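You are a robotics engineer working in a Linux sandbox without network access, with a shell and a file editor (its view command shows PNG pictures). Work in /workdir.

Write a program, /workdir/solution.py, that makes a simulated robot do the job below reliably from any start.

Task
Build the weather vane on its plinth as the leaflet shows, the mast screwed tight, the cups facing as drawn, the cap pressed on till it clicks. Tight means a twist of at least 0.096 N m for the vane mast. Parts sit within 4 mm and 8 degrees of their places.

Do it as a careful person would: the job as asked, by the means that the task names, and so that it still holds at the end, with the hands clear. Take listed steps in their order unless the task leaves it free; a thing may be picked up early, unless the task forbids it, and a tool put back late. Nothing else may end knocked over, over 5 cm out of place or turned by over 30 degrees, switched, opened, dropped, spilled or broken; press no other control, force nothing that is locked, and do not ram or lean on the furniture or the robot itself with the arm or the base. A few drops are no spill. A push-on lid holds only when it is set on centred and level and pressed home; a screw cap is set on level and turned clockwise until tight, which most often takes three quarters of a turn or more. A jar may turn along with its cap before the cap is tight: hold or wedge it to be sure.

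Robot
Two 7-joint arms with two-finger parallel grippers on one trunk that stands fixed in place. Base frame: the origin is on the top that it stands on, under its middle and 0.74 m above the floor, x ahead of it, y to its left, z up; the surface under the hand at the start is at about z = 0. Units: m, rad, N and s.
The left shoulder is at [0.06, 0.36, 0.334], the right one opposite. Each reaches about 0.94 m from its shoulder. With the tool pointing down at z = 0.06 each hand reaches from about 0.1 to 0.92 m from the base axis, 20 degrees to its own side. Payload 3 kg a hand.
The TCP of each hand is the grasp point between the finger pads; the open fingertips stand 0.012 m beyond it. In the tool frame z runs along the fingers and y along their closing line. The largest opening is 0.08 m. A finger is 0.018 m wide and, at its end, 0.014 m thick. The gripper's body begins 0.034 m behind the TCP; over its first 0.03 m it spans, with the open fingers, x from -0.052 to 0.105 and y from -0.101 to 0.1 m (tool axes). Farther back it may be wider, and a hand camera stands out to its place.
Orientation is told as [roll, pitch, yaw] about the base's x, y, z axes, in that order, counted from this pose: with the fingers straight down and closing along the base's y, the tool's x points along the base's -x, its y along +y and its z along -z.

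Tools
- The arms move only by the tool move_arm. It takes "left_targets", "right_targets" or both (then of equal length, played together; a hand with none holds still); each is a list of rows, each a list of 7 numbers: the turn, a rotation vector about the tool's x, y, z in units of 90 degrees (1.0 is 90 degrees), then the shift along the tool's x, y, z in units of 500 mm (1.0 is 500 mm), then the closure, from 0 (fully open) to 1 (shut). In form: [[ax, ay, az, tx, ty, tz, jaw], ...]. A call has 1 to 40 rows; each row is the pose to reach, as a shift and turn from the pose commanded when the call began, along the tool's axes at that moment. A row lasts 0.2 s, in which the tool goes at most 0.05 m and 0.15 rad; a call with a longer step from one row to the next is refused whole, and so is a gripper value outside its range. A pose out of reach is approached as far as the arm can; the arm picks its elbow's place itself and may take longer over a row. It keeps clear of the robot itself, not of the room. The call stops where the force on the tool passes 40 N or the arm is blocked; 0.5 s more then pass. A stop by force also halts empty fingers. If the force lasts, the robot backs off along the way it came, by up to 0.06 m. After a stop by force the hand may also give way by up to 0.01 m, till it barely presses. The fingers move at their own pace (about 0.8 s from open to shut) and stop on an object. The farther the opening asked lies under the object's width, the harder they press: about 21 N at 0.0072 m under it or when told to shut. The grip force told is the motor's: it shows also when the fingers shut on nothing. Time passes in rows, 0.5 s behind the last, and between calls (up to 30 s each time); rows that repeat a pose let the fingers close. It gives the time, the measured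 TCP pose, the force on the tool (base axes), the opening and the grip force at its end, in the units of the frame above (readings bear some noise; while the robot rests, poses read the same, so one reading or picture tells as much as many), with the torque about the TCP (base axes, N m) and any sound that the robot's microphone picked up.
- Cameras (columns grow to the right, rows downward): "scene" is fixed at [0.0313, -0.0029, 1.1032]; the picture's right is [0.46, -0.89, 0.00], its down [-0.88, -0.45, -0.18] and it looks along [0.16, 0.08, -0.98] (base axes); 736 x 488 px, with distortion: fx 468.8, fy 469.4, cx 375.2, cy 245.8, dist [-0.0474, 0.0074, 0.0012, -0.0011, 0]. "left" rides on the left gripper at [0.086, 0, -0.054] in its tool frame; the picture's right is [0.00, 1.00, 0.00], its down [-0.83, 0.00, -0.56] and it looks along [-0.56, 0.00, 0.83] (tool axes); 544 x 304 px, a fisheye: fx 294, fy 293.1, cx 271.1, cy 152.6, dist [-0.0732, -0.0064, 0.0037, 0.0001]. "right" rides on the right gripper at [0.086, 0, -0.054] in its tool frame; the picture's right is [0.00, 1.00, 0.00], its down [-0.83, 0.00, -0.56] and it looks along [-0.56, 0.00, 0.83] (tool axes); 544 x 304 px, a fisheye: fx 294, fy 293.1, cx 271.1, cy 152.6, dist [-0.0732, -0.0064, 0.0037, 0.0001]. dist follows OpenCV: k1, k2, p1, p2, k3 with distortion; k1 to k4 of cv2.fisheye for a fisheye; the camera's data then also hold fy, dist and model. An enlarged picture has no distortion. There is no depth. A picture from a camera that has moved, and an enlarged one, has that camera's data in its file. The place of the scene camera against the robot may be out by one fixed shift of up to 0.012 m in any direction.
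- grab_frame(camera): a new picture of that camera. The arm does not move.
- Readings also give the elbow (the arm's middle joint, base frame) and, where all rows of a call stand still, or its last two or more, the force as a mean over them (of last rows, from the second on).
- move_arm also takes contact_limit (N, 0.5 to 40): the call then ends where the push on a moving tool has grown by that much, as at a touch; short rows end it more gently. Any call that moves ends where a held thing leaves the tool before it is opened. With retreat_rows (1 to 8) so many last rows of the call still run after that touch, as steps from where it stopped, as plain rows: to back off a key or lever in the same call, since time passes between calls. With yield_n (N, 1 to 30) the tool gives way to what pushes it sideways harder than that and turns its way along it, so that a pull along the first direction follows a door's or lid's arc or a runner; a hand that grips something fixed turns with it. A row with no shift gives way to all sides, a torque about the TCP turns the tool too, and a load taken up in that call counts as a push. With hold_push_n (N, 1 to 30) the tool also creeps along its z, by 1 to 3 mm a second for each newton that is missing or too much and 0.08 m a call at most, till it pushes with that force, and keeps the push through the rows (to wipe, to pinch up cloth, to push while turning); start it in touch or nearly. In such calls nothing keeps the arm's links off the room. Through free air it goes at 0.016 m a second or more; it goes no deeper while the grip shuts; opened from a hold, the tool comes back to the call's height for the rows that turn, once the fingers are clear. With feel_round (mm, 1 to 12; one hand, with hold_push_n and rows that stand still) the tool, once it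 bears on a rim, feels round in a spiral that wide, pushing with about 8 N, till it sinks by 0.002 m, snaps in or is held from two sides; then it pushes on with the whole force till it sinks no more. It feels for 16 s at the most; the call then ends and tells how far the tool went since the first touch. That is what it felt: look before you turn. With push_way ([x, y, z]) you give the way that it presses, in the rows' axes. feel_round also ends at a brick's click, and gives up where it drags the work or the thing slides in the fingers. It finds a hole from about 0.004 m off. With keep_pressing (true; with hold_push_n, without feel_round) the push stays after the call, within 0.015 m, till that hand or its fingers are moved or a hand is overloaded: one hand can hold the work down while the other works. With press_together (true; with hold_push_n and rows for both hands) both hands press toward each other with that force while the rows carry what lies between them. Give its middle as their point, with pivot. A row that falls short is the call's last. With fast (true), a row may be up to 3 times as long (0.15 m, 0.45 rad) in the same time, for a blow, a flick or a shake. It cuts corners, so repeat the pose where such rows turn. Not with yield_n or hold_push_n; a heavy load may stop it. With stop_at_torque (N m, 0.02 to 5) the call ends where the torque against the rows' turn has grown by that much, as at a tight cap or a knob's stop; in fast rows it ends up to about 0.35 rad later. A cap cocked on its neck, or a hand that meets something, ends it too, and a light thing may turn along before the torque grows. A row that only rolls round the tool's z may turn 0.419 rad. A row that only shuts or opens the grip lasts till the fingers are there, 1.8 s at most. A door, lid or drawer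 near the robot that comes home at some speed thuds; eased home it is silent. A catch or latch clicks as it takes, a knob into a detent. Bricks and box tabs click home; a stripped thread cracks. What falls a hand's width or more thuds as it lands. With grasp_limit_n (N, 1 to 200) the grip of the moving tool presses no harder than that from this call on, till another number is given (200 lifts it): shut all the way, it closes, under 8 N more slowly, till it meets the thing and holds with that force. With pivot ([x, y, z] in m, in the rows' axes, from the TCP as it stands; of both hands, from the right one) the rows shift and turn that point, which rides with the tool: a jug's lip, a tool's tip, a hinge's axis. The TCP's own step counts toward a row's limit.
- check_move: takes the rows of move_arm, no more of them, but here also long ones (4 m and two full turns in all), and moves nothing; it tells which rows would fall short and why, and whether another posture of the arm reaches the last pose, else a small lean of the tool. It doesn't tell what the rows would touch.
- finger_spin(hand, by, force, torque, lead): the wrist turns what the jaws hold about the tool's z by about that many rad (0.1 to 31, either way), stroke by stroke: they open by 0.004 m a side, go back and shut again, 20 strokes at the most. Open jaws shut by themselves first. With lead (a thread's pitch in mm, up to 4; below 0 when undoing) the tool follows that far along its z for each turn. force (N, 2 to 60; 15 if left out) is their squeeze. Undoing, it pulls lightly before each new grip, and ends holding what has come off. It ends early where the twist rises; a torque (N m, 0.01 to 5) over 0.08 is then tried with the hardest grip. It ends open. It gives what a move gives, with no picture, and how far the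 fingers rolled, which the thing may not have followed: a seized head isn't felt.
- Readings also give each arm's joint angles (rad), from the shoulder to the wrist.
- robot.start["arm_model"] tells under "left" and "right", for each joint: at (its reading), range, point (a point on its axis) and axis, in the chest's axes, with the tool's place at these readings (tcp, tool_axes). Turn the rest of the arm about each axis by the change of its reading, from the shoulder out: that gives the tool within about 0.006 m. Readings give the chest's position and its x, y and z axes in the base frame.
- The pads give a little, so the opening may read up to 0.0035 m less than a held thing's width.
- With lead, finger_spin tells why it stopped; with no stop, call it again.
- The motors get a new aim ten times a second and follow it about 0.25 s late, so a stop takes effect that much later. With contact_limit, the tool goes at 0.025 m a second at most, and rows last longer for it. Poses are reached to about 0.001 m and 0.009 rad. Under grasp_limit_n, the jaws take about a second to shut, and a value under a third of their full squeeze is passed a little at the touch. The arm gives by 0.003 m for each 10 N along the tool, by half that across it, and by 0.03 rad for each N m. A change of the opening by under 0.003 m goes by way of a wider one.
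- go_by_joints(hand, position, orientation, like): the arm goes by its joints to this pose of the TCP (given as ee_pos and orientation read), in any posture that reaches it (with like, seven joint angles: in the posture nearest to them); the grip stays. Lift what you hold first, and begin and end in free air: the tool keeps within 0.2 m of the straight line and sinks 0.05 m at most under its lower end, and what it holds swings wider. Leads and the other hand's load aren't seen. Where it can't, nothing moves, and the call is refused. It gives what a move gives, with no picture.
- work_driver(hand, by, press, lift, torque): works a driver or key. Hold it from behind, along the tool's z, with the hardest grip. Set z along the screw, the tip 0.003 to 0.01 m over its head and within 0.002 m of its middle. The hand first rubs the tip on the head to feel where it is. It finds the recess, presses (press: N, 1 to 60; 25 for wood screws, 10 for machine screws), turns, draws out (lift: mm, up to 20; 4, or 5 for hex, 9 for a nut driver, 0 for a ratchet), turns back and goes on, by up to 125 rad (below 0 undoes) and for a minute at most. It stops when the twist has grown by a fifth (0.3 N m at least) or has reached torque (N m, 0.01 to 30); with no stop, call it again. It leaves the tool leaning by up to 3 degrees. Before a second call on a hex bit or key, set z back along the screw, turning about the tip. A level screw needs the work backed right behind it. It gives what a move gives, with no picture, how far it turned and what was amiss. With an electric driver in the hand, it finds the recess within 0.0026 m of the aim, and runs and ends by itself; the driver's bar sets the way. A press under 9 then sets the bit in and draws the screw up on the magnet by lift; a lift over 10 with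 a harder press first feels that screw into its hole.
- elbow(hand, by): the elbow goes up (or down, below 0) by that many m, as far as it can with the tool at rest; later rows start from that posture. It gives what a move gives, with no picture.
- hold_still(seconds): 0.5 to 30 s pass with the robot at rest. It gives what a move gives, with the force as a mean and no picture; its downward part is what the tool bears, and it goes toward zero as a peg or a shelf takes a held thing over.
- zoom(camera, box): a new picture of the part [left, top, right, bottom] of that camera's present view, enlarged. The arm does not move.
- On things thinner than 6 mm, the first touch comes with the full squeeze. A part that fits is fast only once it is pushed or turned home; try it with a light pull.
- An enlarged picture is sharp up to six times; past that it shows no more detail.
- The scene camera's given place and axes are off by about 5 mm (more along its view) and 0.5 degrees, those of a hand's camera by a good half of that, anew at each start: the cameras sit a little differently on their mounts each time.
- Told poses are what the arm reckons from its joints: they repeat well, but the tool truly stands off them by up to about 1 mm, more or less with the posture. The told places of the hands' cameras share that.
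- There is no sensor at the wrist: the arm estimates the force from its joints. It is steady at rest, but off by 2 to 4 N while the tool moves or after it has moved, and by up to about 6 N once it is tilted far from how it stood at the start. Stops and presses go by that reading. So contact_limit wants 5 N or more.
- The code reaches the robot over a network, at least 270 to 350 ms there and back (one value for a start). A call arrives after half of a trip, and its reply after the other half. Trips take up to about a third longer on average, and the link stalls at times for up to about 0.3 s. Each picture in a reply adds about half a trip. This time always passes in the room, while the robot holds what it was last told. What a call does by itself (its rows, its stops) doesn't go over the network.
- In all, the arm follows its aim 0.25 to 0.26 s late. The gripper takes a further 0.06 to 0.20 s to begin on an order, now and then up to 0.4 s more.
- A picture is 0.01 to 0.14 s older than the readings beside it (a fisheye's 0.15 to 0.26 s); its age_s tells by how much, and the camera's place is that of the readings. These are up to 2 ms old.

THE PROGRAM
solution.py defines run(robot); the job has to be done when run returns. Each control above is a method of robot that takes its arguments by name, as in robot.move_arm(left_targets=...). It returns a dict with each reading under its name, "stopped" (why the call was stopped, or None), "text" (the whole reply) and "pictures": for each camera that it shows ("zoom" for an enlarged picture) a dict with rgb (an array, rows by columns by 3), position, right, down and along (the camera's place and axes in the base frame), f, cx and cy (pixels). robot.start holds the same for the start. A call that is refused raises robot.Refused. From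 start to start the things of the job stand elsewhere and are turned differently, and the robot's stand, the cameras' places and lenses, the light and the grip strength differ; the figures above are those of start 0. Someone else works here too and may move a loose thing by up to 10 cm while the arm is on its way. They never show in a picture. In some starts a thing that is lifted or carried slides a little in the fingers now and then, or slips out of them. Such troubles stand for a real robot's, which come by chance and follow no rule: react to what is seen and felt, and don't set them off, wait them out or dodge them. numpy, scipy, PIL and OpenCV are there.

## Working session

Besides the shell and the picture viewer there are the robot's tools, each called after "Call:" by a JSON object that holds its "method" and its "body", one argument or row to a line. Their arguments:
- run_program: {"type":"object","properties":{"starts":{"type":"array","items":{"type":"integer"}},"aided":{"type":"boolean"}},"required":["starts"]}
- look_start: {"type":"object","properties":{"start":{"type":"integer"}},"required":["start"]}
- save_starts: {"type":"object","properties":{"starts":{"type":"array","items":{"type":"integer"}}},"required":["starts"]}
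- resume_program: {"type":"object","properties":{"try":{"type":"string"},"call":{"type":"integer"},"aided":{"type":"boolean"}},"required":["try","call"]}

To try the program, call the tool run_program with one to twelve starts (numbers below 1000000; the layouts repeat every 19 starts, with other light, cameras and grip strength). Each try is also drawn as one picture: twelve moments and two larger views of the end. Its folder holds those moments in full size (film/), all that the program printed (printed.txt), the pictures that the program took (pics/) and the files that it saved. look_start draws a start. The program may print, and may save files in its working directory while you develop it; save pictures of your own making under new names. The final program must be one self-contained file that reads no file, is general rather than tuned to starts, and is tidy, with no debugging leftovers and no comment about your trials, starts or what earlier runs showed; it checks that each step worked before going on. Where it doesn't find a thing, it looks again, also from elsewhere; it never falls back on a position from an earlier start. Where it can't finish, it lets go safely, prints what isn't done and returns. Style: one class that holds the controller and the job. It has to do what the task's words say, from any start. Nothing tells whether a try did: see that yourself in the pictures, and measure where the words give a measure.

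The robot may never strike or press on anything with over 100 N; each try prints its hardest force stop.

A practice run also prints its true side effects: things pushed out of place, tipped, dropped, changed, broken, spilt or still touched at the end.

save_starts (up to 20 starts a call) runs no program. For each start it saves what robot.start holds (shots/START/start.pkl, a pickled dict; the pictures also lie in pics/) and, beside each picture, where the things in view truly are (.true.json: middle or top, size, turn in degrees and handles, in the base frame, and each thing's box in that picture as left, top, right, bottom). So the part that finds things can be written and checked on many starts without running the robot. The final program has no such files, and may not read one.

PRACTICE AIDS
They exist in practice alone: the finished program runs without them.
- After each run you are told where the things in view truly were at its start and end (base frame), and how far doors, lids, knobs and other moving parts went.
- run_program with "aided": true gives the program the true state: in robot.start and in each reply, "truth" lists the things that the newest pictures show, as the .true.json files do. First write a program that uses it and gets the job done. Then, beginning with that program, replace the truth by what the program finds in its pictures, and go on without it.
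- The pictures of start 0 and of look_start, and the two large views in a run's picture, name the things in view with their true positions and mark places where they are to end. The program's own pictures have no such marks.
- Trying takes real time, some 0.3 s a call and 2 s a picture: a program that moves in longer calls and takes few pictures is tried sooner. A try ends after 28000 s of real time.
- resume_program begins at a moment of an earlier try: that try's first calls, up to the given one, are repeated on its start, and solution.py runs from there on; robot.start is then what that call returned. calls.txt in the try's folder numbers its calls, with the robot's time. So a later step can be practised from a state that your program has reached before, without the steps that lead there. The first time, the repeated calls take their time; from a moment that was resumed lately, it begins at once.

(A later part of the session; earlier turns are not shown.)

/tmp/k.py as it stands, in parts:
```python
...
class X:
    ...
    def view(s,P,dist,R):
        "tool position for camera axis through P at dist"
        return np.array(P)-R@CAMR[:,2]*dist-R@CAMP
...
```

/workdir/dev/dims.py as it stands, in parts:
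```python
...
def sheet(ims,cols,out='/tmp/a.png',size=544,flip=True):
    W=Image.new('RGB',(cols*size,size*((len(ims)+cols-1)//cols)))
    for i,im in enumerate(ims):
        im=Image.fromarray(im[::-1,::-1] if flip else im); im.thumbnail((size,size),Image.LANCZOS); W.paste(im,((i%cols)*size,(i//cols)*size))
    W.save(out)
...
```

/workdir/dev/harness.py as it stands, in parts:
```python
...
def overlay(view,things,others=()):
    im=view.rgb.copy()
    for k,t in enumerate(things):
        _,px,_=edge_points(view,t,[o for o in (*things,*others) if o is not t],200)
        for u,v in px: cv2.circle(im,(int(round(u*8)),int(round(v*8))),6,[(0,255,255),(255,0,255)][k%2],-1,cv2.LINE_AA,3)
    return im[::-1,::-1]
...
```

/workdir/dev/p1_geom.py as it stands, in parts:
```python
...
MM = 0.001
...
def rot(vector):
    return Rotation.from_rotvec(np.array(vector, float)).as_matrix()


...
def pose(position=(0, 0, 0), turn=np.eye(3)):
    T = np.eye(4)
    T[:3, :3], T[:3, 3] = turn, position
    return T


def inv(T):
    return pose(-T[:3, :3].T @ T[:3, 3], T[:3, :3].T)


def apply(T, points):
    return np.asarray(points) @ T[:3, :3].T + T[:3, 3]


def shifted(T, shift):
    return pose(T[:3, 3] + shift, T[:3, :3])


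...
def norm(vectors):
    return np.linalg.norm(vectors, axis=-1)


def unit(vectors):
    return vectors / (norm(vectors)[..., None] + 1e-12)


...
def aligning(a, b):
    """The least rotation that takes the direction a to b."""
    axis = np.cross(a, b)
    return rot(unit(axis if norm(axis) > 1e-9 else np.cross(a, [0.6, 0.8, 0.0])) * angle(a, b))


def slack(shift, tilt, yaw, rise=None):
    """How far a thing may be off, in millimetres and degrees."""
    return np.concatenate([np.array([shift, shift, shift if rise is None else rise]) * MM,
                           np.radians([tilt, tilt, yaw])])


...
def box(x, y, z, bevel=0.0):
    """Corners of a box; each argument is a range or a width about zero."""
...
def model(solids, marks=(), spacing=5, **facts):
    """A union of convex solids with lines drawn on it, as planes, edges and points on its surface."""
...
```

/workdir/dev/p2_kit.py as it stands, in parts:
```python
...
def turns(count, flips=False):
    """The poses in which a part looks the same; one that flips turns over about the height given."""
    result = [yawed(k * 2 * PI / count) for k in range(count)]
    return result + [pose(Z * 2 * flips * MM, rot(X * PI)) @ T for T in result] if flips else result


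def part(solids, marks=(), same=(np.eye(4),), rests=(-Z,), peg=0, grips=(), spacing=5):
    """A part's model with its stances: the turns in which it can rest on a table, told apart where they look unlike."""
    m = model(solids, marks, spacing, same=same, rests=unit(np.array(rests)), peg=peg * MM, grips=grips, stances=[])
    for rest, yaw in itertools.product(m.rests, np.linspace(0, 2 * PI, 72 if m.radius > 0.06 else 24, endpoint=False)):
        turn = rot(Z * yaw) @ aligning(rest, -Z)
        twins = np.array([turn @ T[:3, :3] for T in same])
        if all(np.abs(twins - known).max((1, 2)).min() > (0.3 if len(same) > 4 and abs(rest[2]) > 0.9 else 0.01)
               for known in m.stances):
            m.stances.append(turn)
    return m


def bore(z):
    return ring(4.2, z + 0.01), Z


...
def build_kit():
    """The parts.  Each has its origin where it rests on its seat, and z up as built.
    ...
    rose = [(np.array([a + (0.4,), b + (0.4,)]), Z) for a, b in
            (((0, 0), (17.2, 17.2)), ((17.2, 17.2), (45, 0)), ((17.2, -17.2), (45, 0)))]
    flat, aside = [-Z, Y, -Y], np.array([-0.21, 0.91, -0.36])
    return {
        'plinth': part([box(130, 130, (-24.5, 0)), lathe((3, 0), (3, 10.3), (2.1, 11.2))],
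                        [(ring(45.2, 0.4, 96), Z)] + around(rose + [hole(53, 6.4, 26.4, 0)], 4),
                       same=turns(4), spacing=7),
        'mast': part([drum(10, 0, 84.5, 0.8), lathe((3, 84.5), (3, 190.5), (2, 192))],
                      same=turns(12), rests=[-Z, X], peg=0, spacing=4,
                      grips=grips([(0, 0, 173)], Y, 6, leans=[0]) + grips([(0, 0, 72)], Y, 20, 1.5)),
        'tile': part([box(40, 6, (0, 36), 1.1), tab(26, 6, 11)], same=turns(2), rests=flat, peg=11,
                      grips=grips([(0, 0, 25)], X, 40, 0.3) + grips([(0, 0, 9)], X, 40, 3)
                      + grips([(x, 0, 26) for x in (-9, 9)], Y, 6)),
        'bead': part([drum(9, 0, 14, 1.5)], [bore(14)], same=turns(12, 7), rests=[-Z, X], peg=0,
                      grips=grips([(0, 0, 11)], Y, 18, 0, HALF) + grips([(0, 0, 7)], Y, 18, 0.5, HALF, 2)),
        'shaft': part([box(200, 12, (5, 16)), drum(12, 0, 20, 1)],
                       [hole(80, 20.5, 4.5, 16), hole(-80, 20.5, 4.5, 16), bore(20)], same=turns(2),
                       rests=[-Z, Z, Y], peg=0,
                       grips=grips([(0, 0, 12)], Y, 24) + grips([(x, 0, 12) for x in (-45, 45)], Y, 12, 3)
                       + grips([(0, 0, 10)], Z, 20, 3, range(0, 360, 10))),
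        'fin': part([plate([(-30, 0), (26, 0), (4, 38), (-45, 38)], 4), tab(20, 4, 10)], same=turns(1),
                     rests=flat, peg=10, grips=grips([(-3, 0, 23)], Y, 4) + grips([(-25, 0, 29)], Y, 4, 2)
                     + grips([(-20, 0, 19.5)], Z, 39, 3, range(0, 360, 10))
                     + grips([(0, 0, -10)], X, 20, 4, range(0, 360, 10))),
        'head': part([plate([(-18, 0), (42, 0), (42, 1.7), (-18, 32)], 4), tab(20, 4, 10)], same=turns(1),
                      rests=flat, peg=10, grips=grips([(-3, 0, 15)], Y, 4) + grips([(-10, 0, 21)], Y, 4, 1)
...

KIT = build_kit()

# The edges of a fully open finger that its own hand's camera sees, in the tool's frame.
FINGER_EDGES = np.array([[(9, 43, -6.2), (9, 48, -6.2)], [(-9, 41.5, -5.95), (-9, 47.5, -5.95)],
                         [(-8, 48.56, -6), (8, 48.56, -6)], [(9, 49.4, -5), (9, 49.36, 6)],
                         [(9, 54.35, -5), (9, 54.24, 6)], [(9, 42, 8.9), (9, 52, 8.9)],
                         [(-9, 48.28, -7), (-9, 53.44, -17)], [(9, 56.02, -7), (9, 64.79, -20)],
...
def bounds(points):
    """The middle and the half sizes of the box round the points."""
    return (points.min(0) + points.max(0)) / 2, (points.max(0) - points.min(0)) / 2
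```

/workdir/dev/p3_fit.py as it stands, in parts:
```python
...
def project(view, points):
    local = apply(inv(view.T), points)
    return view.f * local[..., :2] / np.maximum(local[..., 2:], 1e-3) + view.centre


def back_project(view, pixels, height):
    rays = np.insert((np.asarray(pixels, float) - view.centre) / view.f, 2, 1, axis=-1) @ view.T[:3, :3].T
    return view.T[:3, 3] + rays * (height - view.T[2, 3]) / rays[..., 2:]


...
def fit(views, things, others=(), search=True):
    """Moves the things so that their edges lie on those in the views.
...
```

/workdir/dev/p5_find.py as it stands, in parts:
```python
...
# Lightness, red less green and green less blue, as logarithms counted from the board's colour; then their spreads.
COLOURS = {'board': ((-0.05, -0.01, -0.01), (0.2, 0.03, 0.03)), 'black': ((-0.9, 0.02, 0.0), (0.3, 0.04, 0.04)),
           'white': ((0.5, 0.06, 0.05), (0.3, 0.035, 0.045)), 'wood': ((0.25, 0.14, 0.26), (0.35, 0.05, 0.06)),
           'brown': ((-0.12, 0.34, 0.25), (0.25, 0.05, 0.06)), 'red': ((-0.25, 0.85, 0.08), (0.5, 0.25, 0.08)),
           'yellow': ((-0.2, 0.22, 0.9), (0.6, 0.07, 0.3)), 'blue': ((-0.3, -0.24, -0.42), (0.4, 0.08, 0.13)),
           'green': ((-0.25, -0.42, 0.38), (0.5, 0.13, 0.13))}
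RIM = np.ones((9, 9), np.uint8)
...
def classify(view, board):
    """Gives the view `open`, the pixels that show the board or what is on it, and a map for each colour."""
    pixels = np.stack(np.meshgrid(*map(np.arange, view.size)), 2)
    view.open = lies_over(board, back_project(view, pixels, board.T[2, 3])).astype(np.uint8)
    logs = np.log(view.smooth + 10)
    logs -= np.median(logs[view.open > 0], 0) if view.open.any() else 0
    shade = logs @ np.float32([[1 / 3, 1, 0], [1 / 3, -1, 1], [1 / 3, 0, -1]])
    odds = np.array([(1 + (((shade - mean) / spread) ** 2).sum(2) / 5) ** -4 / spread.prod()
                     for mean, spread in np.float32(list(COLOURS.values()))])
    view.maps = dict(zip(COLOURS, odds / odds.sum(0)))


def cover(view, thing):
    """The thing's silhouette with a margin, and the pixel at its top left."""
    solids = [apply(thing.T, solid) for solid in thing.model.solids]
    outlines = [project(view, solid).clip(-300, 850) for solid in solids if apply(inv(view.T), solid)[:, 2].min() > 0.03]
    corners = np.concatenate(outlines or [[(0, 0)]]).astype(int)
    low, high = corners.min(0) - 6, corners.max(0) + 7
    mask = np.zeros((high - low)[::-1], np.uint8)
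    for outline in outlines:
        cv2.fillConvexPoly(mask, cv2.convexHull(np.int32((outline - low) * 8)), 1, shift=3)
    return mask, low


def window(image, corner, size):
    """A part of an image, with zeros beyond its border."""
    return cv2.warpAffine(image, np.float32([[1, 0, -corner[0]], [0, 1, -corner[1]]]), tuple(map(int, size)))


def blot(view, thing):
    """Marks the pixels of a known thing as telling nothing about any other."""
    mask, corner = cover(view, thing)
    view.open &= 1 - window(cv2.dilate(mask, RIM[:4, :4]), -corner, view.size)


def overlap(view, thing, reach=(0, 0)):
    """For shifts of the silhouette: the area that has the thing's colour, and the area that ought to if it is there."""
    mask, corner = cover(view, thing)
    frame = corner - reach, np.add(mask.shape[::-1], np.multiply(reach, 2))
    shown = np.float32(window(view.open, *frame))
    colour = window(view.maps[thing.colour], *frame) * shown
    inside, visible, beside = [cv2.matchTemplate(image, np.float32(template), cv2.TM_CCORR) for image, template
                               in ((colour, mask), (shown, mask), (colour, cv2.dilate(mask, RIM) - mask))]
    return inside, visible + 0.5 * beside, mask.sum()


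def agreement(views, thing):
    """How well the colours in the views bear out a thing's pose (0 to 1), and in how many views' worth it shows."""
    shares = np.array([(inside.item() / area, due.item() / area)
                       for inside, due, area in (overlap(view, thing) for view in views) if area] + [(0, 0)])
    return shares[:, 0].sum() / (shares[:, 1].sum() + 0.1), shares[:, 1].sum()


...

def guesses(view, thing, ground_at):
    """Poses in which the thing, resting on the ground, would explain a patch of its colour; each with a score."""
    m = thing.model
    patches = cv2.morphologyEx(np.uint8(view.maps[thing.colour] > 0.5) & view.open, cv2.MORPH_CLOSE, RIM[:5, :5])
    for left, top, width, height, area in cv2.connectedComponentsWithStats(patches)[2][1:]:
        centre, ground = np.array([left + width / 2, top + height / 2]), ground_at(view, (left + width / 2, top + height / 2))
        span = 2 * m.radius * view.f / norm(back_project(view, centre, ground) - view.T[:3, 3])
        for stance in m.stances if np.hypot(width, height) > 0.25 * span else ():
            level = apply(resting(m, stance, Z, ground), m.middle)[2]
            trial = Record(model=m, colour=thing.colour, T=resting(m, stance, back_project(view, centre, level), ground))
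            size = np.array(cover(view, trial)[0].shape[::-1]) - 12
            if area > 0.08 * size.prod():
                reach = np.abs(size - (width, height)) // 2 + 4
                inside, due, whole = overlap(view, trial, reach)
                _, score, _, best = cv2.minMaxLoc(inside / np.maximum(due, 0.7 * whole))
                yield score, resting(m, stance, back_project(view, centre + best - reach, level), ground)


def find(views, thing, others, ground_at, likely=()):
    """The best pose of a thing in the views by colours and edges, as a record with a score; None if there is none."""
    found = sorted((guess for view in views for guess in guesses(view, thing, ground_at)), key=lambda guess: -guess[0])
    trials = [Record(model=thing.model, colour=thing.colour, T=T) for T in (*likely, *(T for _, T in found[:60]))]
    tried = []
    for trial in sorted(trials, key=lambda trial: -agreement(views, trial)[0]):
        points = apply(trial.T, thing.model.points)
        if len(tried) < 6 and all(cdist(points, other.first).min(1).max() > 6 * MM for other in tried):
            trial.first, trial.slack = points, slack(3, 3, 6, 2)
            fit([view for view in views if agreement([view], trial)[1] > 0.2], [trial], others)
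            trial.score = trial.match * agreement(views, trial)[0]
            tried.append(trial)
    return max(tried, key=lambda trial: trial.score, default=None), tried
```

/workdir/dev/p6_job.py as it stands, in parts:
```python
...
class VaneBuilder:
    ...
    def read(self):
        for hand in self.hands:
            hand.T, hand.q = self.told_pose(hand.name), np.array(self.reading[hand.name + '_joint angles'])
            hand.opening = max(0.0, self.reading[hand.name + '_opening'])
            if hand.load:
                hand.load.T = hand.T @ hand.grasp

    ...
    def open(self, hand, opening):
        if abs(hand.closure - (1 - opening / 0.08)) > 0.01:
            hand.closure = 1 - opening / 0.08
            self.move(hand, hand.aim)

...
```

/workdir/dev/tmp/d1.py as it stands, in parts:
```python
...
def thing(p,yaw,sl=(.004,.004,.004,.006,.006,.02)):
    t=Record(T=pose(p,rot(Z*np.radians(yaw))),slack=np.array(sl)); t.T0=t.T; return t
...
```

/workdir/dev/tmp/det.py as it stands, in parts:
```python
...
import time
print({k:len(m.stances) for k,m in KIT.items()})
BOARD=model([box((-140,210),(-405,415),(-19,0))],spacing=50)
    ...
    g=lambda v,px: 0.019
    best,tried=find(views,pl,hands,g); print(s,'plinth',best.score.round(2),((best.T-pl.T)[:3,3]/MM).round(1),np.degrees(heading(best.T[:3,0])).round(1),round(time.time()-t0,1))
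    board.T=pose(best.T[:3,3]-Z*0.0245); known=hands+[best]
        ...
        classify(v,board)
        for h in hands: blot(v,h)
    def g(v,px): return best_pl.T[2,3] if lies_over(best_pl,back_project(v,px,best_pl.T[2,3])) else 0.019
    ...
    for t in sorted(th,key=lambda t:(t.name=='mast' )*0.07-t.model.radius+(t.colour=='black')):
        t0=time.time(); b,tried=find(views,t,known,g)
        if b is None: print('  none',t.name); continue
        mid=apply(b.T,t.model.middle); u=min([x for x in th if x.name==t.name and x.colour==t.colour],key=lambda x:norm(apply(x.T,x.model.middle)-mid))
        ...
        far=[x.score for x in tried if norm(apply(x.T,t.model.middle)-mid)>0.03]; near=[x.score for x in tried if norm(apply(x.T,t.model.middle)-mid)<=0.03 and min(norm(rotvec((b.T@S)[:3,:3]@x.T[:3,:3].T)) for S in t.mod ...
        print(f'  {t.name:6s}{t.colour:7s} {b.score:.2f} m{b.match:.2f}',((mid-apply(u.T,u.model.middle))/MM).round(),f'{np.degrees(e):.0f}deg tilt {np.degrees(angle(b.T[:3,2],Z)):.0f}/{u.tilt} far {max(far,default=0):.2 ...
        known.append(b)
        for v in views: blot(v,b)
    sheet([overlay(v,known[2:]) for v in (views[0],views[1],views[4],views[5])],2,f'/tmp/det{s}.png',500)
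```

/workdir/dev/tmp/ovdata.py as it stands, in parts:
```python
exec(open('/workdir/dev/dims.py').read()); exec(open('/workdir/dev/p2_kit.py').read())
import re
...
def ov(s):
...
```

```bash
cd /workdir; cat > dev/tmp/cls.py <<'E'
exec(open('/workdir/dev/tmp/ovdata.py').read()); exec(open('/workdir/dev/p5_find.py').read())
BOARD=model([box((-140,210),(-405,415),(-19,0))],spacing=50)
C=dict(red=(255,0,0),yellow=(255,255,0),blue=(40,90,255),green=(0,220,0),white=(255,255,255),wood=(255,170,90),black=(0,0,0),board=(0,120,120),brown=(140,60,10))
ims=[]
for s in map(int,sys.argv[1:]):
    vv,hands,th,pl=ov(s); board=Record(model=BOARD,T=shifted(pl.T,-Z*0.0245))
    for v in (vv[0][0],vv[1][1],vv[1][2]):
        classify(v,board); ims.append((sum(v.maps[k][...,None]*C[k] for k in C)*(0.4+0.6*v.open[...,None])).astype(np.uint8))
sheet(ims,3,size=480)
E
python3 dev/tmp/cls.py 4 5
```

```text
(no output)
```

View /tmp/a.png

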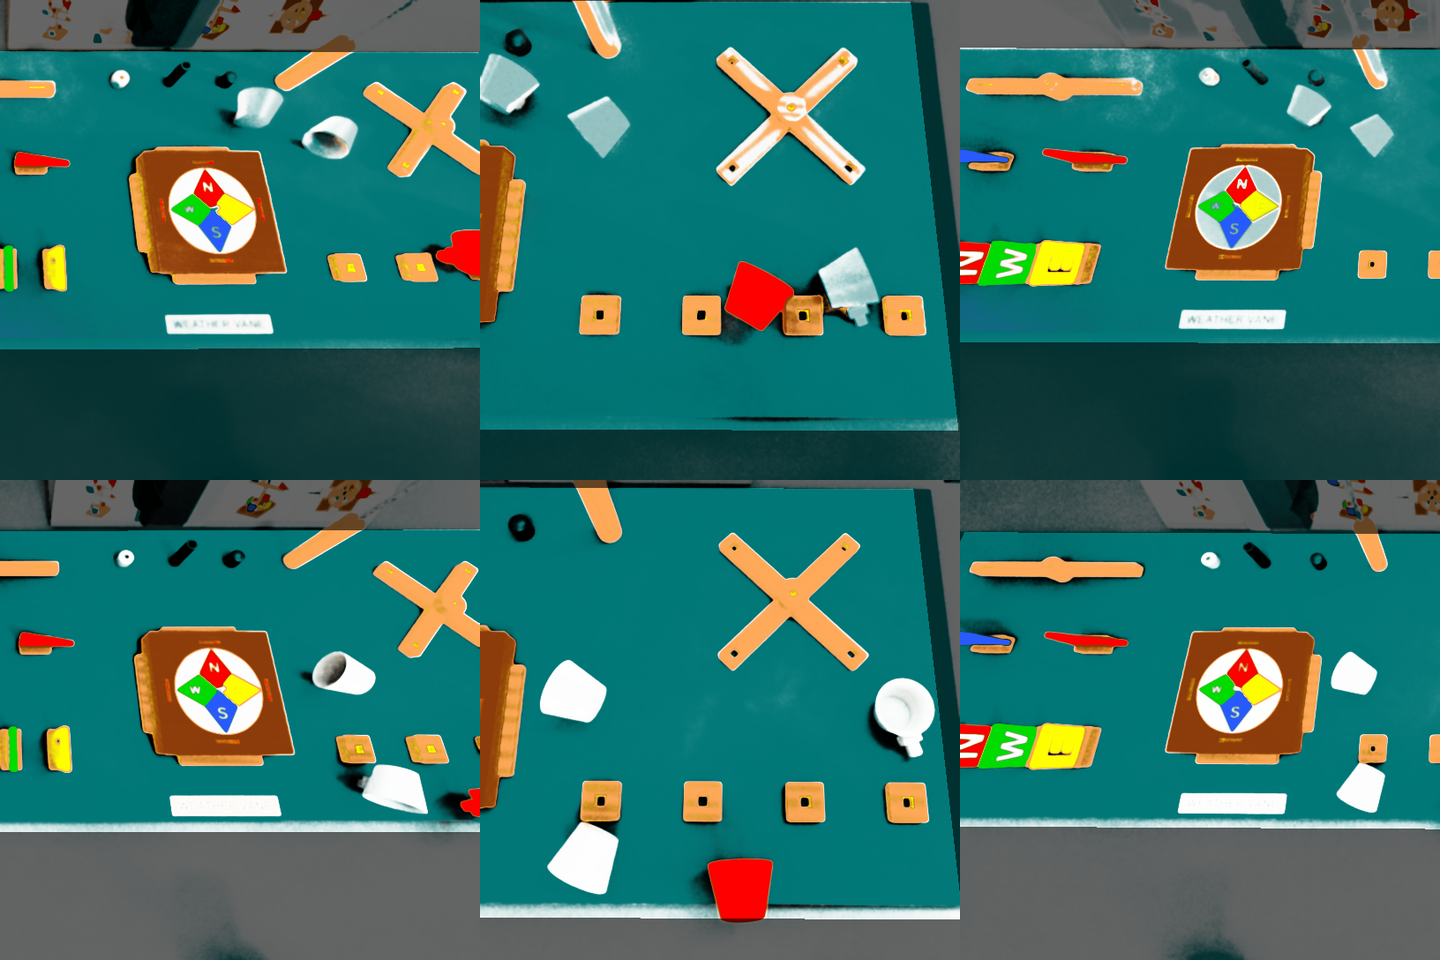

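```bash
cd /workdir; python3 - <<'E'
p='/workdir/dev/p5_find.py'; s=open(p).read()
s=s.replace("'board': ((-0.05, -0.01, -0.01), (0.2, 0.03, 0.03))","'board': ((-0.08, -0.01, -0.01), (0.17, 0.035, 0.035))")
s=s.replace("(0.3, 0.035, 0.045)","(0.3, 0.045, 0.055)")
s=s.replace(".sum(2) / 5) ** -4 /",".sum(2) / 10) ** -7 /")
s=s.replace('''    view.maps = dict(zip(COLOURS, odds / odds.sum(0)))
''','''    view.maps = dict(zip(COLOURS, odds / odds.sum(0)))
    glare, pale = view.smooth[..., :2].min(2) > 235, view.smooth[..., 2] > 222
    view.maps['white'][glare], view.maps['wood'][glare] = pale[glare], ~pale[glare]
''')
s=s.replace("visible + 0.5 * beside","visible + 0.8 * beside")
open(p,'w').write(s)
p='/workdir/dev/p2_kit.py'; s=open(p).read()
s=s.replace("rests=[-Z, Z, Y], peg=0","rests=[-Z, Y], peg=0")
open(p,'w').write(s)
E
sed -i 's/(-140,210),(-405,415)/(-130,210),(-400,410)/' dev/tmp/det.py dev/tmp/cls.py
sed -i "s/print(f'  {t.name:6s}{t.colour:7s} {b.score:.2f} m{b.match:.2f}',/bad=norm(mid-apply(u.T,u.model.middle))>0.0035 or (e>0.07 and u.tilt<5) or b.score<max(0.5,max(far,default=0)+0.15*(t.colour!='white' or t.name=='bead'),max(near,default=0)+0.05)\n        if bad: print(f'  {t.name:6s}{t.colour:7s} {b.score:.2f} m{b.match:.2f}',/" dev/tmp/det.py
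(OMP_NUM_THREADS=1 python3 dev/tmp/det.py 4 5 0 >/tmp/o1 & OMP_NUM_THREADS=1 python3 dev/tmp/det.py 1 12 15 | tail -n +2 > /tmp/o2; wait); cat /tmp/o1 /tmp/o2
```

```text
{'plinth': 18, 'mast': 73, 'tile': 36, 'bead': 13, 'shaft': 108, 'fin': 72, 'head': 72, 'spacer': 13, 'cross': 36, 'cup': 120, 'cap': 26}
4 plinth 0.53 [-0.8 -0.7  0.4] 0.1 3.3
  tile  yellow  0.59 m0.88 [-1. -6. -1.] 10deg tilt 10/0 far 0.00 near 0.40 t1.4
  mast  wood    0.20 m0.53 [ 45. -77. -86.] 88deg tilt 88/0 far 0.18 near 0.00 t3.3
  bead  white   0.50 m0.69 [-1. -1.  2.] 88deg tilt 92/0 far 0.45 near 0.46 t1.2
  spacerblack   0.44 m0.74 [-1.  0.  0.] 1deg tilt 1/0 far 0.35 near 0.00 t1.3
  cap   black   0.49 m0.95 [-1. -0.  0.] 1deg tilt 1/0 far 0.29 near 0.41 t2.0
5 plinth 0.53 [ 0.   0.6 -0.3] -0.1 3.3
  cup   white   0.72 m0.83 [ 0. -0.  4.] 91deg tilt 90/90 far 0.00 near 0.65 t5.8
  tile  yellow  0.53 m0.82 [-0.  8.  1.] 3deg tilt 3/0 far 0.00 near 0.40 t1.2
  bead  white   0.51 m0.73 [-280.  -37.    3.] 89deg tilt 89/0 far 0.50 near 0.00 t1.2
  spacerblack   0.61 m0.78 [ 0.  0. -0.] 2deg tilt 2/0 far 0.46 near 0.00 t1.6
0 plinth 0.48 [-0.6 -1.   0.8] 90.0 4.3
  cup   white   0.86 m0.99 [ 1. -1.  0.] 5deg tilt 5/0 far 0.86 near 0.00 t7.6
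  tile  blue    0.43 m0.78 [-1.  1. -1.] 2deg tilt 2/0 far 0.22 near 0.30 t1.2
  mast  wood    0.25 m0.54 [ 53. -67. -85.] 91deg tilt 91/0 far 0.16 near 0.00 t3.3
  bead  white   0.51 m0.74 [-281.  -75.    1.] 88deg tilt 92/0 far 0.51 near 0.38 t1.4
1 plinth 0.5 [ 1.3  0.3 -0.3] 89.9 4.5
  fin   blue    0.68 m0.84 [ 2.  0. -4.] 0deg tilt 0/0 far 0.00 near 0.42 t3.3
  cup   white   0.40 m0.50 [  3. -15. -12.] 68deg tilt 68/0 far 0.35 near 0.00 t7.5
  tile  yellow  0.57 m0.81 [ 1.  3. -4.] 3deg tilt 3/0 far 0.00 near 0.38 t1.3
  tile  green   0.50 m0.81 [ 1. -2. -5.] 2deg tilt 2/0 far 0.20 near 0.00 t1.3
  bead  white   0.53 m0.67 [2. 0. 1.] 89deg tilt 91/0 far 0.52 near 0.47 t1.1
12 plinth 0.54 [ 1.2 -0.4 -1.2] -0.1 4.2
  tile  yellow  0.54 m0.87 [ 1.  7. -2.] 5deg tilt 5/0 far 0.00 near 0.40 t1.2
  mast  wood    0.33 m0.50 [ 81.  34. -86.] 92deg tilt 92/0 far 0.00 near 0.25 t3.3
15 plinth 0.53 [-0.1  0.5  0.8] 89.9 3.1
  tile  yellow  0.60 m0.89 [ 0. -5. -0.] 11deg tilt 11/0 far 0.00 near 0.37 t1.2
  bead  white   0.52 m0.68 [-1.  0.  3.] 90deg tilt 89/0 far 0.45 near 0.00 t0.9
```

```bash
cd /workdir; python3 - <<'E'
p='/workdir/dev/p5_find.py'; s=open(p).read()
s=s.replace('''def cover(view, thing):
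    """The thing's silhouette with a margin, and the pixel at its top left."""
    solids = [apply(thing.T, solid) for solid in thing.model.solids]
    outlines = [project(view, solid).clip(-300, 850) for solid in solids if apply(inv(view.T), solid)[:, 2].min() > 0.03]
''','''def cover(view, T, solids):
    """The silhouette of some solids with a margin, and the pixel at its top left."""
    outlines = [project(view, apply(T, solid)).clip(-300, 850) for solid in solids
                if apply(inv(view.T) @ T, solid)[:, 2].min() > 0.03]
''')
s=s.replace('''    mask, corner = cover(view, thing)
    view.open''','''    mask, corner = cover(view, thing.T, thing.model.solids)
    view.open''')
s=s.replace('''    mask, corner = cover(view, thing)
    frame''','''    mask, corner = cover(view, thing.T, thing.model.dyed)
    frame''')
s=s[:s.index('def guesses')]+'''def guesses(view, thing, ground_at):
    """Poses in which the thing, resting on the ground, would explain a patch of its colour; each with a score."""
    m = thing.model
    middle, half = bounds(np.concatenate(m.dyed))
    patches = cv2.morphologyEx(np.uint8(view.maps[thing.colour] > 0.5) & view.open, cv2.MORPH_CLOSE, RIM[:5, :5])
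    for left, top, width, height, area in cv2.connectedComponentsWithStats(patches)[2][1:]:
        centre = np.array([left + width / 2, top + height / 2])
        ground = ground_at(view, centre)
        span = 2 * norm(half) * view.f / norm(back_project(view, centre, ground) - view.T[:3, 3])
        for stance in m.stances if np.hypot(width, height) > 0.3 * span else ():
            level = ground + (middle - m.corners) @ stance[2]
            trial = Record(model=m, colour=thing.colour, T=pose(back_project(view, centre, level.max()), stance) @ pose(-middle))
            mask = cover(view, trial.T, m.dyed)[0]
            if area > 0.3 * mask.sum():
                reach = np.abs(np.subtract(mask.shape[::-1], (width + 12, height + 12))) // 2 + 4
                inside, due, whole = overlap(view, trial, reach)
                _, score, _, best = cv2.minMaxLoc(inside / np.maximum(due, 0.7 * whole + 1))
                yield score, pose(back_project(view, centre + best - reach, level.max()), stance) @ pose(-middle)


def gap_between(m, first, second):
    """How far two poses of a model differ: the least shift of a corner that takes one to the other."""
    return min(norm(apply(first @ same, m.corners[::7]) - apply(second, m.corners[::7])).max() for same in m.same)


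def find(views, thing, others, ground_at, likely=()):
    """The best pose of a thing in the views by colours and edges, as a record with a score."""
    def belief(trial):
        return agreement(views, trial)[0] * (1 if trial.T[2, 2] > 0.9 else 0.85)

    found = sorted((guess for view in views for guess in guesses(view, thing, ground_at)), key=lambda guess: -guess[0])
    poses = [*likely, *(T for _, T in found[:50]), *[T for _, T in found[50:] if T[2, 2] > 0.9][:10]]
    best, tried = Record(score=0), []
    for trial in sorted((Record(model=thing.model, colour=thing.colour, T=T) for T in poses), key=belief)[::-1]:
        start = trial.T
        if len(tried) > 6 or belief(trial) < 0.8 * best.score:
            break
        if all(gap_between(thing.model, start, T) > 0.4 * thing.model.radius ** 0.5 * 0.1 for T in tried):
            tried.append(start)
            for leeway in slack(2.5, 0.4, 6, 1), slack(3, 5, 6, 3):
                trial = Record(model=thing.model, colour=thing.colour, T=start, slack=leeway)
                fit([view for view in views if agreement([view], trial)[1] > 0.2], [trial], others)
                trial.score = trial.match * belief(trial) * (1 - leeway[3]); TRIED.append(trial)
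                best = max(best, trial, key=lambda trial: trial.score)
                if trial.match > 0.85:
                    break
    return best
TRIED=[]
'''
open(p,'w').write(s)
p='/workdir/dev/p2_kit.py'; s=open(p).read()
s=s.replace("peg=0, grips=(), spacing=5):","peg=0, grips=(), spacing=5, dyed=None):")
s=s.replace("grips=grips, stances=[])\n","grips=grips, stances=[])\n    m.dyed = m.solids[:dyed]\n")
s=s.replace("same=turns(12), rests=[-Z, X], peg=0, spacing=4,","same=turns(12), rests=[-Z, X], spacing=4, dyed=1,")
open(p,'w').write(s)
p='/workdir/dev/tmp/det.py'; s=open(p).read()
s=s.replace("best,tried=find(views,pl,hands,g)","best=find(views,pl,hands,g)").replace("b,tried=find(views,t,known,g)","TRIED.clear(); b=find(views,t,known,g); tried=TRIED").replace("if b is None","if not b.score").replace("print({k:len(m.stances) for k,m in KIT.items()})","")
open(p,'w').write(s)
E
time (OMP_NUM_THREADS=1 python3 dev/tmp/det.py 4 5 0 >/tmp/o1 & OMP_NUM_THREADS=1 python3 dev/tmp/det.py 1 12 15 > /tmp/o2; wait); cat /tmp/o1 /tmp/o2
```

```text
4 plinth 0.52 [-0.8 -0.7  0.4] 0.0 4.2
  cup   white   0.57 m0.98 [-1.  1.  5.] 75deg tilt 73/69 far 0.33 near 0.44 t5.1
  tile  yellow  0.54 m0.88 [-1. -6. -1.] 10deg tilt 10/0 far 0.00 near 0.39 t2.3
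  spacerblack   0.43 m0.76 [-1.  0. -1.] 2deg tilt 2/0 far 0.32 near 0.00 t2.1
  cap   black   0.48 m0.93 [-1. -0.  0.] 0deg tilt 0/0 far 0.29 near 0.00 t2.6
5 plinth 0.52 [ 0.   0.6 -0.2] 89.9 4.1
  cup   white   0.47 m0.66 [ 4.  3. 10.] 152deg tilt 6/90 far 0.00 near 0.47 t4.0
  tile  yellow  0.55 m0.88 [-0. -4. -1.] 11deg tilt 11/0 far 0.00 near 0.38 t2.1
  bead  white   0.58 m0.77 [0. 0. 1.] 0deg tilt 0/0 far 0.44 near 0.42 t1.7
0 plinth 0.48 [-0.6 -1.   0.7] 90.0 4.8
  cup   white   0.79 m0.98 [ 1. -1.  1.] 4deg tilt 4/0 far 0.72 near 0.54 t5.6
  tile  blue    0.39 m0.78 [-1.  1. -2.] 3deg tilt 2/0 far 0.19 near 0.31 t1.5
  bead  white   0.44 m0.73 [-280.  -87.    2.] 90deg tilt 90/0 far 0.41 near 0.42 t1.2
1 plinth 0.5 [ 1.3  0.3 -0.3] -0.1 5.0
  cup   white   0.41 m0.62 [-21. 213.   3.] 84deg tilt 7/0 far 0.31 near 0.30 t5.2
  tile  red     0.48 m0.77 [ 2.  1. -0.] 0deg tilt 0/0 far 0.18 near 0.00 t2.6
12 plinth 0.54 [ 1.2 -0.4 -1.1] 89.9 4.9
15 plinth 0.52 [-0.1  0.5  0.7] 89.9 4.0
  tile  yellow  0.55 m0.89 [ 0. -4.  0.] 11deg tilt 11/0 far 0.00 near 0.37 t1.7
  bead  white   0.57 m0.76 [-0. -0.  1.] 0deg tilt 0/0 far 0.45 near 0.42 t1.2
real	2m57.265s
user	5m48.308s
sys	0m0.607s
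```

```bash
cd /workdir; python3 dev/tmp/cls.py 0 1; python3 -c "
from PIL import Image
a=Image.open('/tmp/a.png'); b=Image.open('/tmp/det1.png'); c=Image.open('/tmp/det0.png')
W=Image.new('RGB',(1500,1500)); W.paste(a.resize((1500,1000)),(0,0)); W.paste(b.crop((0,0,1000,500)),(0,1000)); W.paste(c.crop((0,0,500,500)),(1000,1000)); W.save('/tmp/b.png')"
```

```text
(no output)
```

View /tmp/b.png

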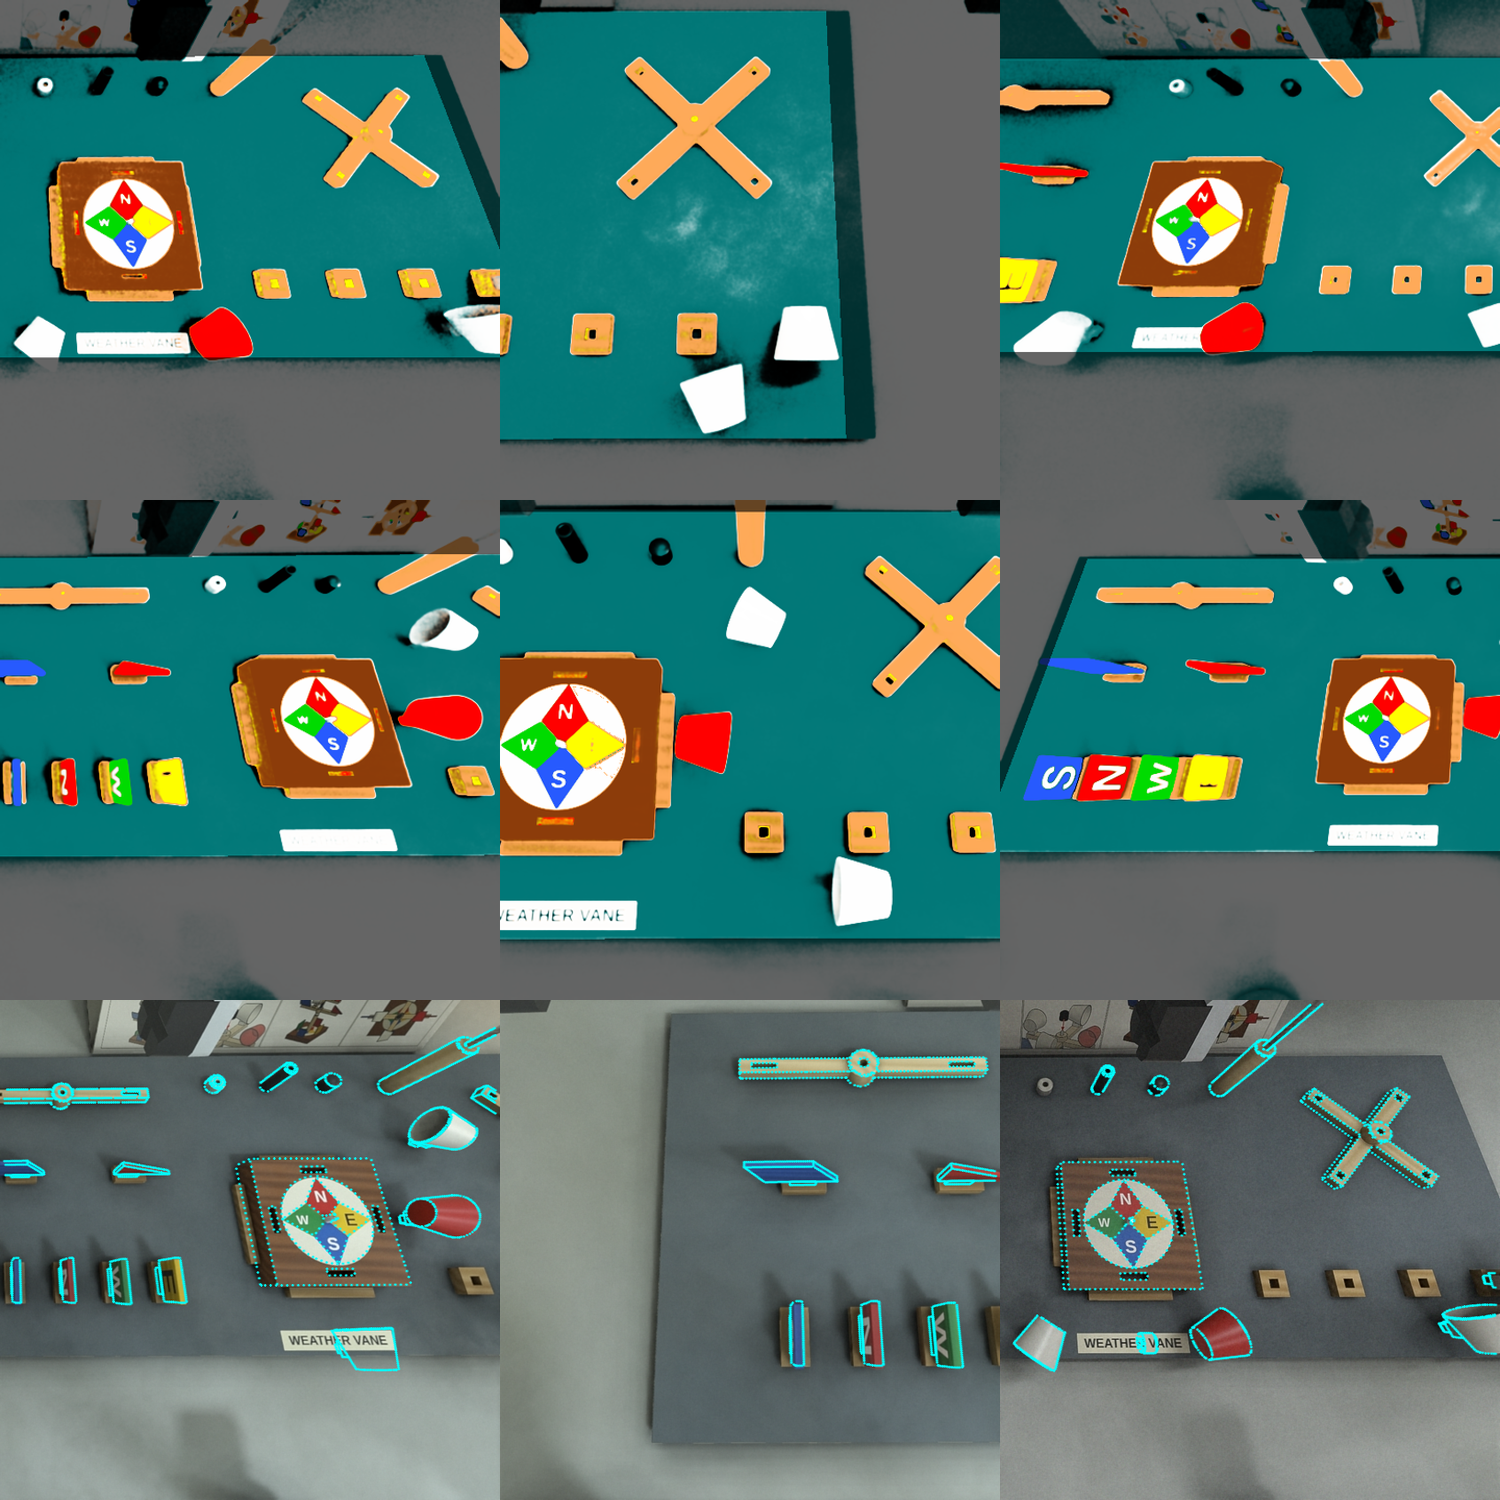

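```bash
cd /workdir; python3 - <<'E'
p='/workdir/dev/p5_find.py'; s=open(p).read()
s=s.replace("'wood': ((0.25, 0.14, 0.26), (0.35, 0.05, 0.06))","'wood': ((0.15, 0.16, 0.28), (0.4, 0.06, 0.08))").replace("((-0.2, 0.22, 0.9), (0.6, 0.07, 0.3))","((-0.2, 0.22, 0.95), (0.6, 0.07, 0.22))")
s=s.replace('''    logs -= np.median(logs[view.open > 0], 0) if view.open.any() else 0
    shade = logs @ np.float32([[1 / 3, 1, 0], [1 / 3, -1, 1], [1 / 3, 0, -1]])
''','''    logs -= np.median(logs[view.open > 0], 0) if view.open.any() else 0
    shade = logs @ np.float32([[1 / 3, 1, 0], [1 / 3, -1, 1], [1 / 3, 0, -1]])
    light = cv2.medianBlur(np.uint8(128 + 100 * (shade[..., 0] * view.open).clip(-1, 1)), 121)
    shade[..., 0] -= ((light - 128.0) / 100).clip(-0.4, 0.2)
''')
s=s.replace("'board': ((-0.08, -0.01, -0.01), (0.17,","'board': ((-0.06, -0.01, -0.01), (0.15,").replace("'black': ((-0.9,","'black': ((-0.8,")
i=s.index('def overlap'); s=s[:i]+'''def overlap(view, colour, mask, corner, reach=(0, 0)):
    """For shifts of a silhouette: the area in it that has the colour, and the area that tells for or against it."""
    frame = corner - reach, np.add(mask.shape[::-1], np.multiply(reach, 2))
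    shown = np.float32(window(view.open, *frame))
    tint = window(view.maps[colour], *frame) * shown
    inside, visible, beside = [cv2.matchTemplate(image, np.float32(template), cv2.TM_CCORR) / (mask.sum() + 1) for
                               image, template in ((tint, mask), (shown, mask), (tint, cv2.dilate(mask, RIM) - mask))]
    return inside, visible + 0.8 * beside


def agreement(views, thing):
    """How well the colours in the views bear out a thing's pose (0 to 1), and in how many views' worth it shows."""
    inside, shown = np.sum([overlap(view, thing.colour, *cover(view, thing.T, thing.model.dyed)) for view in views], 0)
    return inside.item() / (shown.item() + 0.1), shown.item()


def guesses(view, thing, ground_at):
    """For each patch of the thing's colour and each way to rest, the poses that explain the patch best."""
    m = thing.model
    middle, half = bounds(np.concatenate(m.dyed))
    patches = cv2.morphologyEx(np.uint8(view.maps[thing.colour] > 0.5) & view.open, cv2.MORPH_CLOSE, RIM[:5, :5])
    for left, top, width, height, area in cv2.connectedComponentsWithStats(patches)[2][1:]:
        centre = np.array([left + width / 2, top + height / 2])
        ground = ground_at(view, centre)
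        span = 2 * norm(half) * view.f / norm(back_project(view, centre, ground) - view.T[:3, 3])
        for stances in m.stances if np.hypot(width, height) > 0.3 * span else ():
            level, scored = ground + ((middle - m.corners) @ stances[0][2]).max(), []
            for stance in stances:
                mask, corner = cover(view, pose(back_project(view, centre, level) - stance @ middle, stance), m.dyed)
                if area > 0.25 * mask.sum():
                    reach = np.abs(np.subtract(mask.shape[::-1], (width + 12, height + 12))) // 2 + 4
                    inside, shown = overlap(view, thing.colour, mask, corner, reach)
                    _, score, _, at = cv2.minMaxLoc(inside / np.maximum(shown, 0.7))
                    scored.append((score, pose(back_project(view, centre + at - reach, level) - stance @ middle, stance)))
            yield from (T for score, T in heapq.nlargest(3, scored, key=lambda item: item[0]) if score > 0.3)


def gap_between(m, first, second):
    """How far two poses of a model differ: the least shift of a corner that takes one to the other."""
    return min(norm(apply(first @ same, m.corners[::7]) - apply(second, m.corners[::7])).max() for same in m.same)


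def find(views, thing, others, ground_at, likely=()):
    """The best pose of a thing in the views by colours and edges, as a record with a score."""
    def candidate(T, leeway=None):
        return Record(model=thing.model, colour=thing.colour, T=T, slack=leeway)

    def belief(T):
        return agreement(views, candidate(T))[0] * (1 if T[2, 2] > 0.9 else 0.9)

    best, tried = Record(score=0), []
    for T in sorted(itertools.chain(likely, *(guesses(view, thing, ground_at) for view in views)), key=belief)[::-1]:
        if len(tried) > 7 or belief(T) < 0.8 * best.score:
            break
        if all(gap_between(thing.model, T, other) > 2 * MM + 0.1 * thing.model.radius for other in tried):
            tried.append(T)
            for leeway, trust in (slack(2.5, 0.4, 6, 1), 1), (slack(3, 5, 6, 3), 0.8):
                trial = candidate(T, leeway)
                fit([view for view in views if agreement([view], trial)[1] > 0.2], [trial], others)
                trial.score = trust * trial.match * belief(trial.T); TRIED.append(trial)
                best = max(best, trial, key=lambda trial: trial.score)
                if best.score > 0.6:
                    break
    return best
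TRIED=[]
'''
open(p,'w').write(s)
p='/workdir/dev/p2_kit.py'; s=open(p).read()
i=s.index('def part('); j=s.index('def bore(')
s=s[:i]+'''def part(solids, marks=(), same=(np.eye(4),), rests=(-Z,), peg=0, grips=(), spacing=5, dyed=None):
    """A part's model.  Its stances are, for each way to rest, the turns about the upright that look unlike."""
    m = model(solids, marks, spacing, same=same, rests=unit(np.array(rests)), peg=peg * MM, grips=grips, stances=[])
    m.dyed = m.solids[:dyed]
    for rest in m.rests:
        alike = sum(rest @ T[:3, :3] @ rest > 0.99 for T in same)
        yaws = np.radians(np.arange(0, 360 / alike, 5 if m.radius > 0.06 else 15)) if alike < 12 else [0]
        m.stances.append([rot(Z * yaw) @ aligning(rest, -Z) for yaw in yaws])
    return m


'''+s[j:]
s=s.replace("KIT = build_kit()\n","""KIT = build_kit()

# The board round the plinth, and its label, counted from the board's top under the plinth's middle.
BOARD = model([box((-130, 210), (-410, 415), (-19, 0))], spacing=50)
LABEL = model([box((-125, -103), (-47, 57), (0, 0.5))], spacing=50)
""")
open(p,'w').write(s)
p='/workdir/dev/tmp/det.py'; s=open(p).read()
s=s.replace("BOARD=model","B_=model").replace("for h in hands: blot(v,h)","for h in hands+[Record(model=LABEL,T=board.T)]: blot(v,h)").replace("overlay(v,known[2:])","overlay(v,known[2:]+[Record(model=LABEL,T=board.T),board])")
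open(p,'w').write(s)
E
time (OMP_NUM_THREADS=1 python3 dev/tmp/det.py 4 5 0 >/tmp/o1 & OMP_NUM_THREADS=1 python3 dev/tmp/det.py 1 12 15 > /tmp/o2; wait); cat /tmp/o1 /tmp/o2
```

```text
Traceback (most recent call last):
  File "/workdir/dev/tmp/det.py", line 10, in <module>
    best=find(views,pl,hands,g); print(s,'plinth',best.score.round(2),((best.T-pl.T)[:3,3]/MM).round(1),np.degrees(heading(best.T[:3,0])).round(1),round(time.time()-t0,1))
                                                  ^^^^^^^^^^^^^^^^
AttributeError: 'float' object has no attribute 'round'
Traceback (most recent call last):
  File "/workdir/dev/tmp/det.py", line 10, in <module>
    best=find(views,pl,hands,g); print(s,'plinth',best.score.round(2),((best.T-pl.T)[:3,3]/MM).round(1),np.degrees(heading(best.T[:3,0])).round(1),round(time.time()-t0,1))
                                                  ^^^^^^^^^^^^^^^^
AttributeError: 'float' object has no attribute 'round'

real	0m3.385s
user	0m5.790s
sys	0m0.472s
```

View /tmp/det5.png

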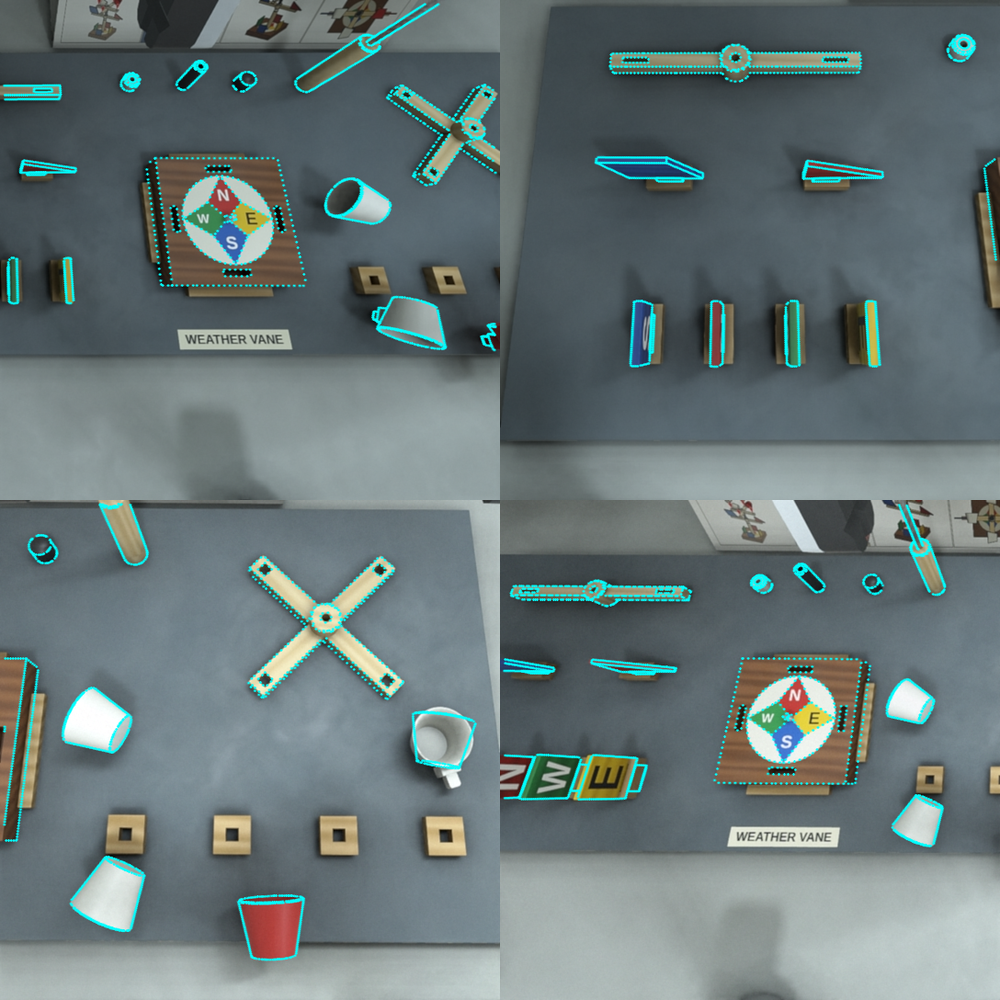

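```bash
cd /workdir; sed -i 's/best.score.round(2)/round(best.score,2)/' dev/tmp/det.py
time (OMP_NUM_THREADS=1 python3 dev/tmp/det.py 4 5 0 >/tmp/o1 & OMP_NUM_THREADS=1 python3 dev/tmp/det.py 1 12 15 > /tmp/o2; wait); cat /tmp/o1 /tmp/o2
```

```text
4 plinth 0.52 [-0.8 -0.7  0.4] 0.0 2.1
  cup   white   0.53 m0.98 [-1.  1.  5.] 76deg tilt 74/69 far 0.00 near 0.52 t4.6
  tile  yellow  0.45 m0.88 [-1. -6. -1.] 10deg tilt 10/0 far 0.16 near 0.38 t2.2
  tile  blue    0.59 m1.00 [-2.  4. -1.] 10deg tilt 10/0 far 0.00 near 0.00 t1.0
  spacerblack   0.47 m0.70 [-1.  0. -0.] 0deg tilt 0/0 far 0.27 near 0.23 t1.8
5 plinth 0.52 [ 0.   0.6 -0.2] -0.1 1.5
0 plinth 0.46 [-0.6 -1.   0.8] 0.0 1.9
  tile  blue    0.37 m0.73 [-1.  1. -2.] 5deg tilt 0/0 far 0.19 near 0.20 t1.5
1 plinth 0.5 [ 1.3  0.3 -0.3] -0.1 2.8
  cup   white   0.37 m0.50 [  3. -16. -13.] 69deg tilt 69/0 far 0.00 near 0.35 t3.2
  tile  red     0.48 m0.77 [ 2.  1. -0.] 0deg tilt 0/0 far 0.18 near 0.00 t2.3
12 plinth 0.54 [ 1.2 -0.4 -1.2] -0.1 1.5
15 plinth 0.52 [-0.1  0.5  0.7] -0.0 1.7
  tile  yellow  0.46 m0.89 [ 0. -4. -0.] 11deg tilt 11/0 far 0.16 near 0.00 t1.7
  cap   black   0.61 m0.86 [1. 1. 0.] 0deg tilt 0/0 far 0.29 near 0.56 t1.8
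real	2m46.111s
user	5m23.096s
sys	0m0.530s
```

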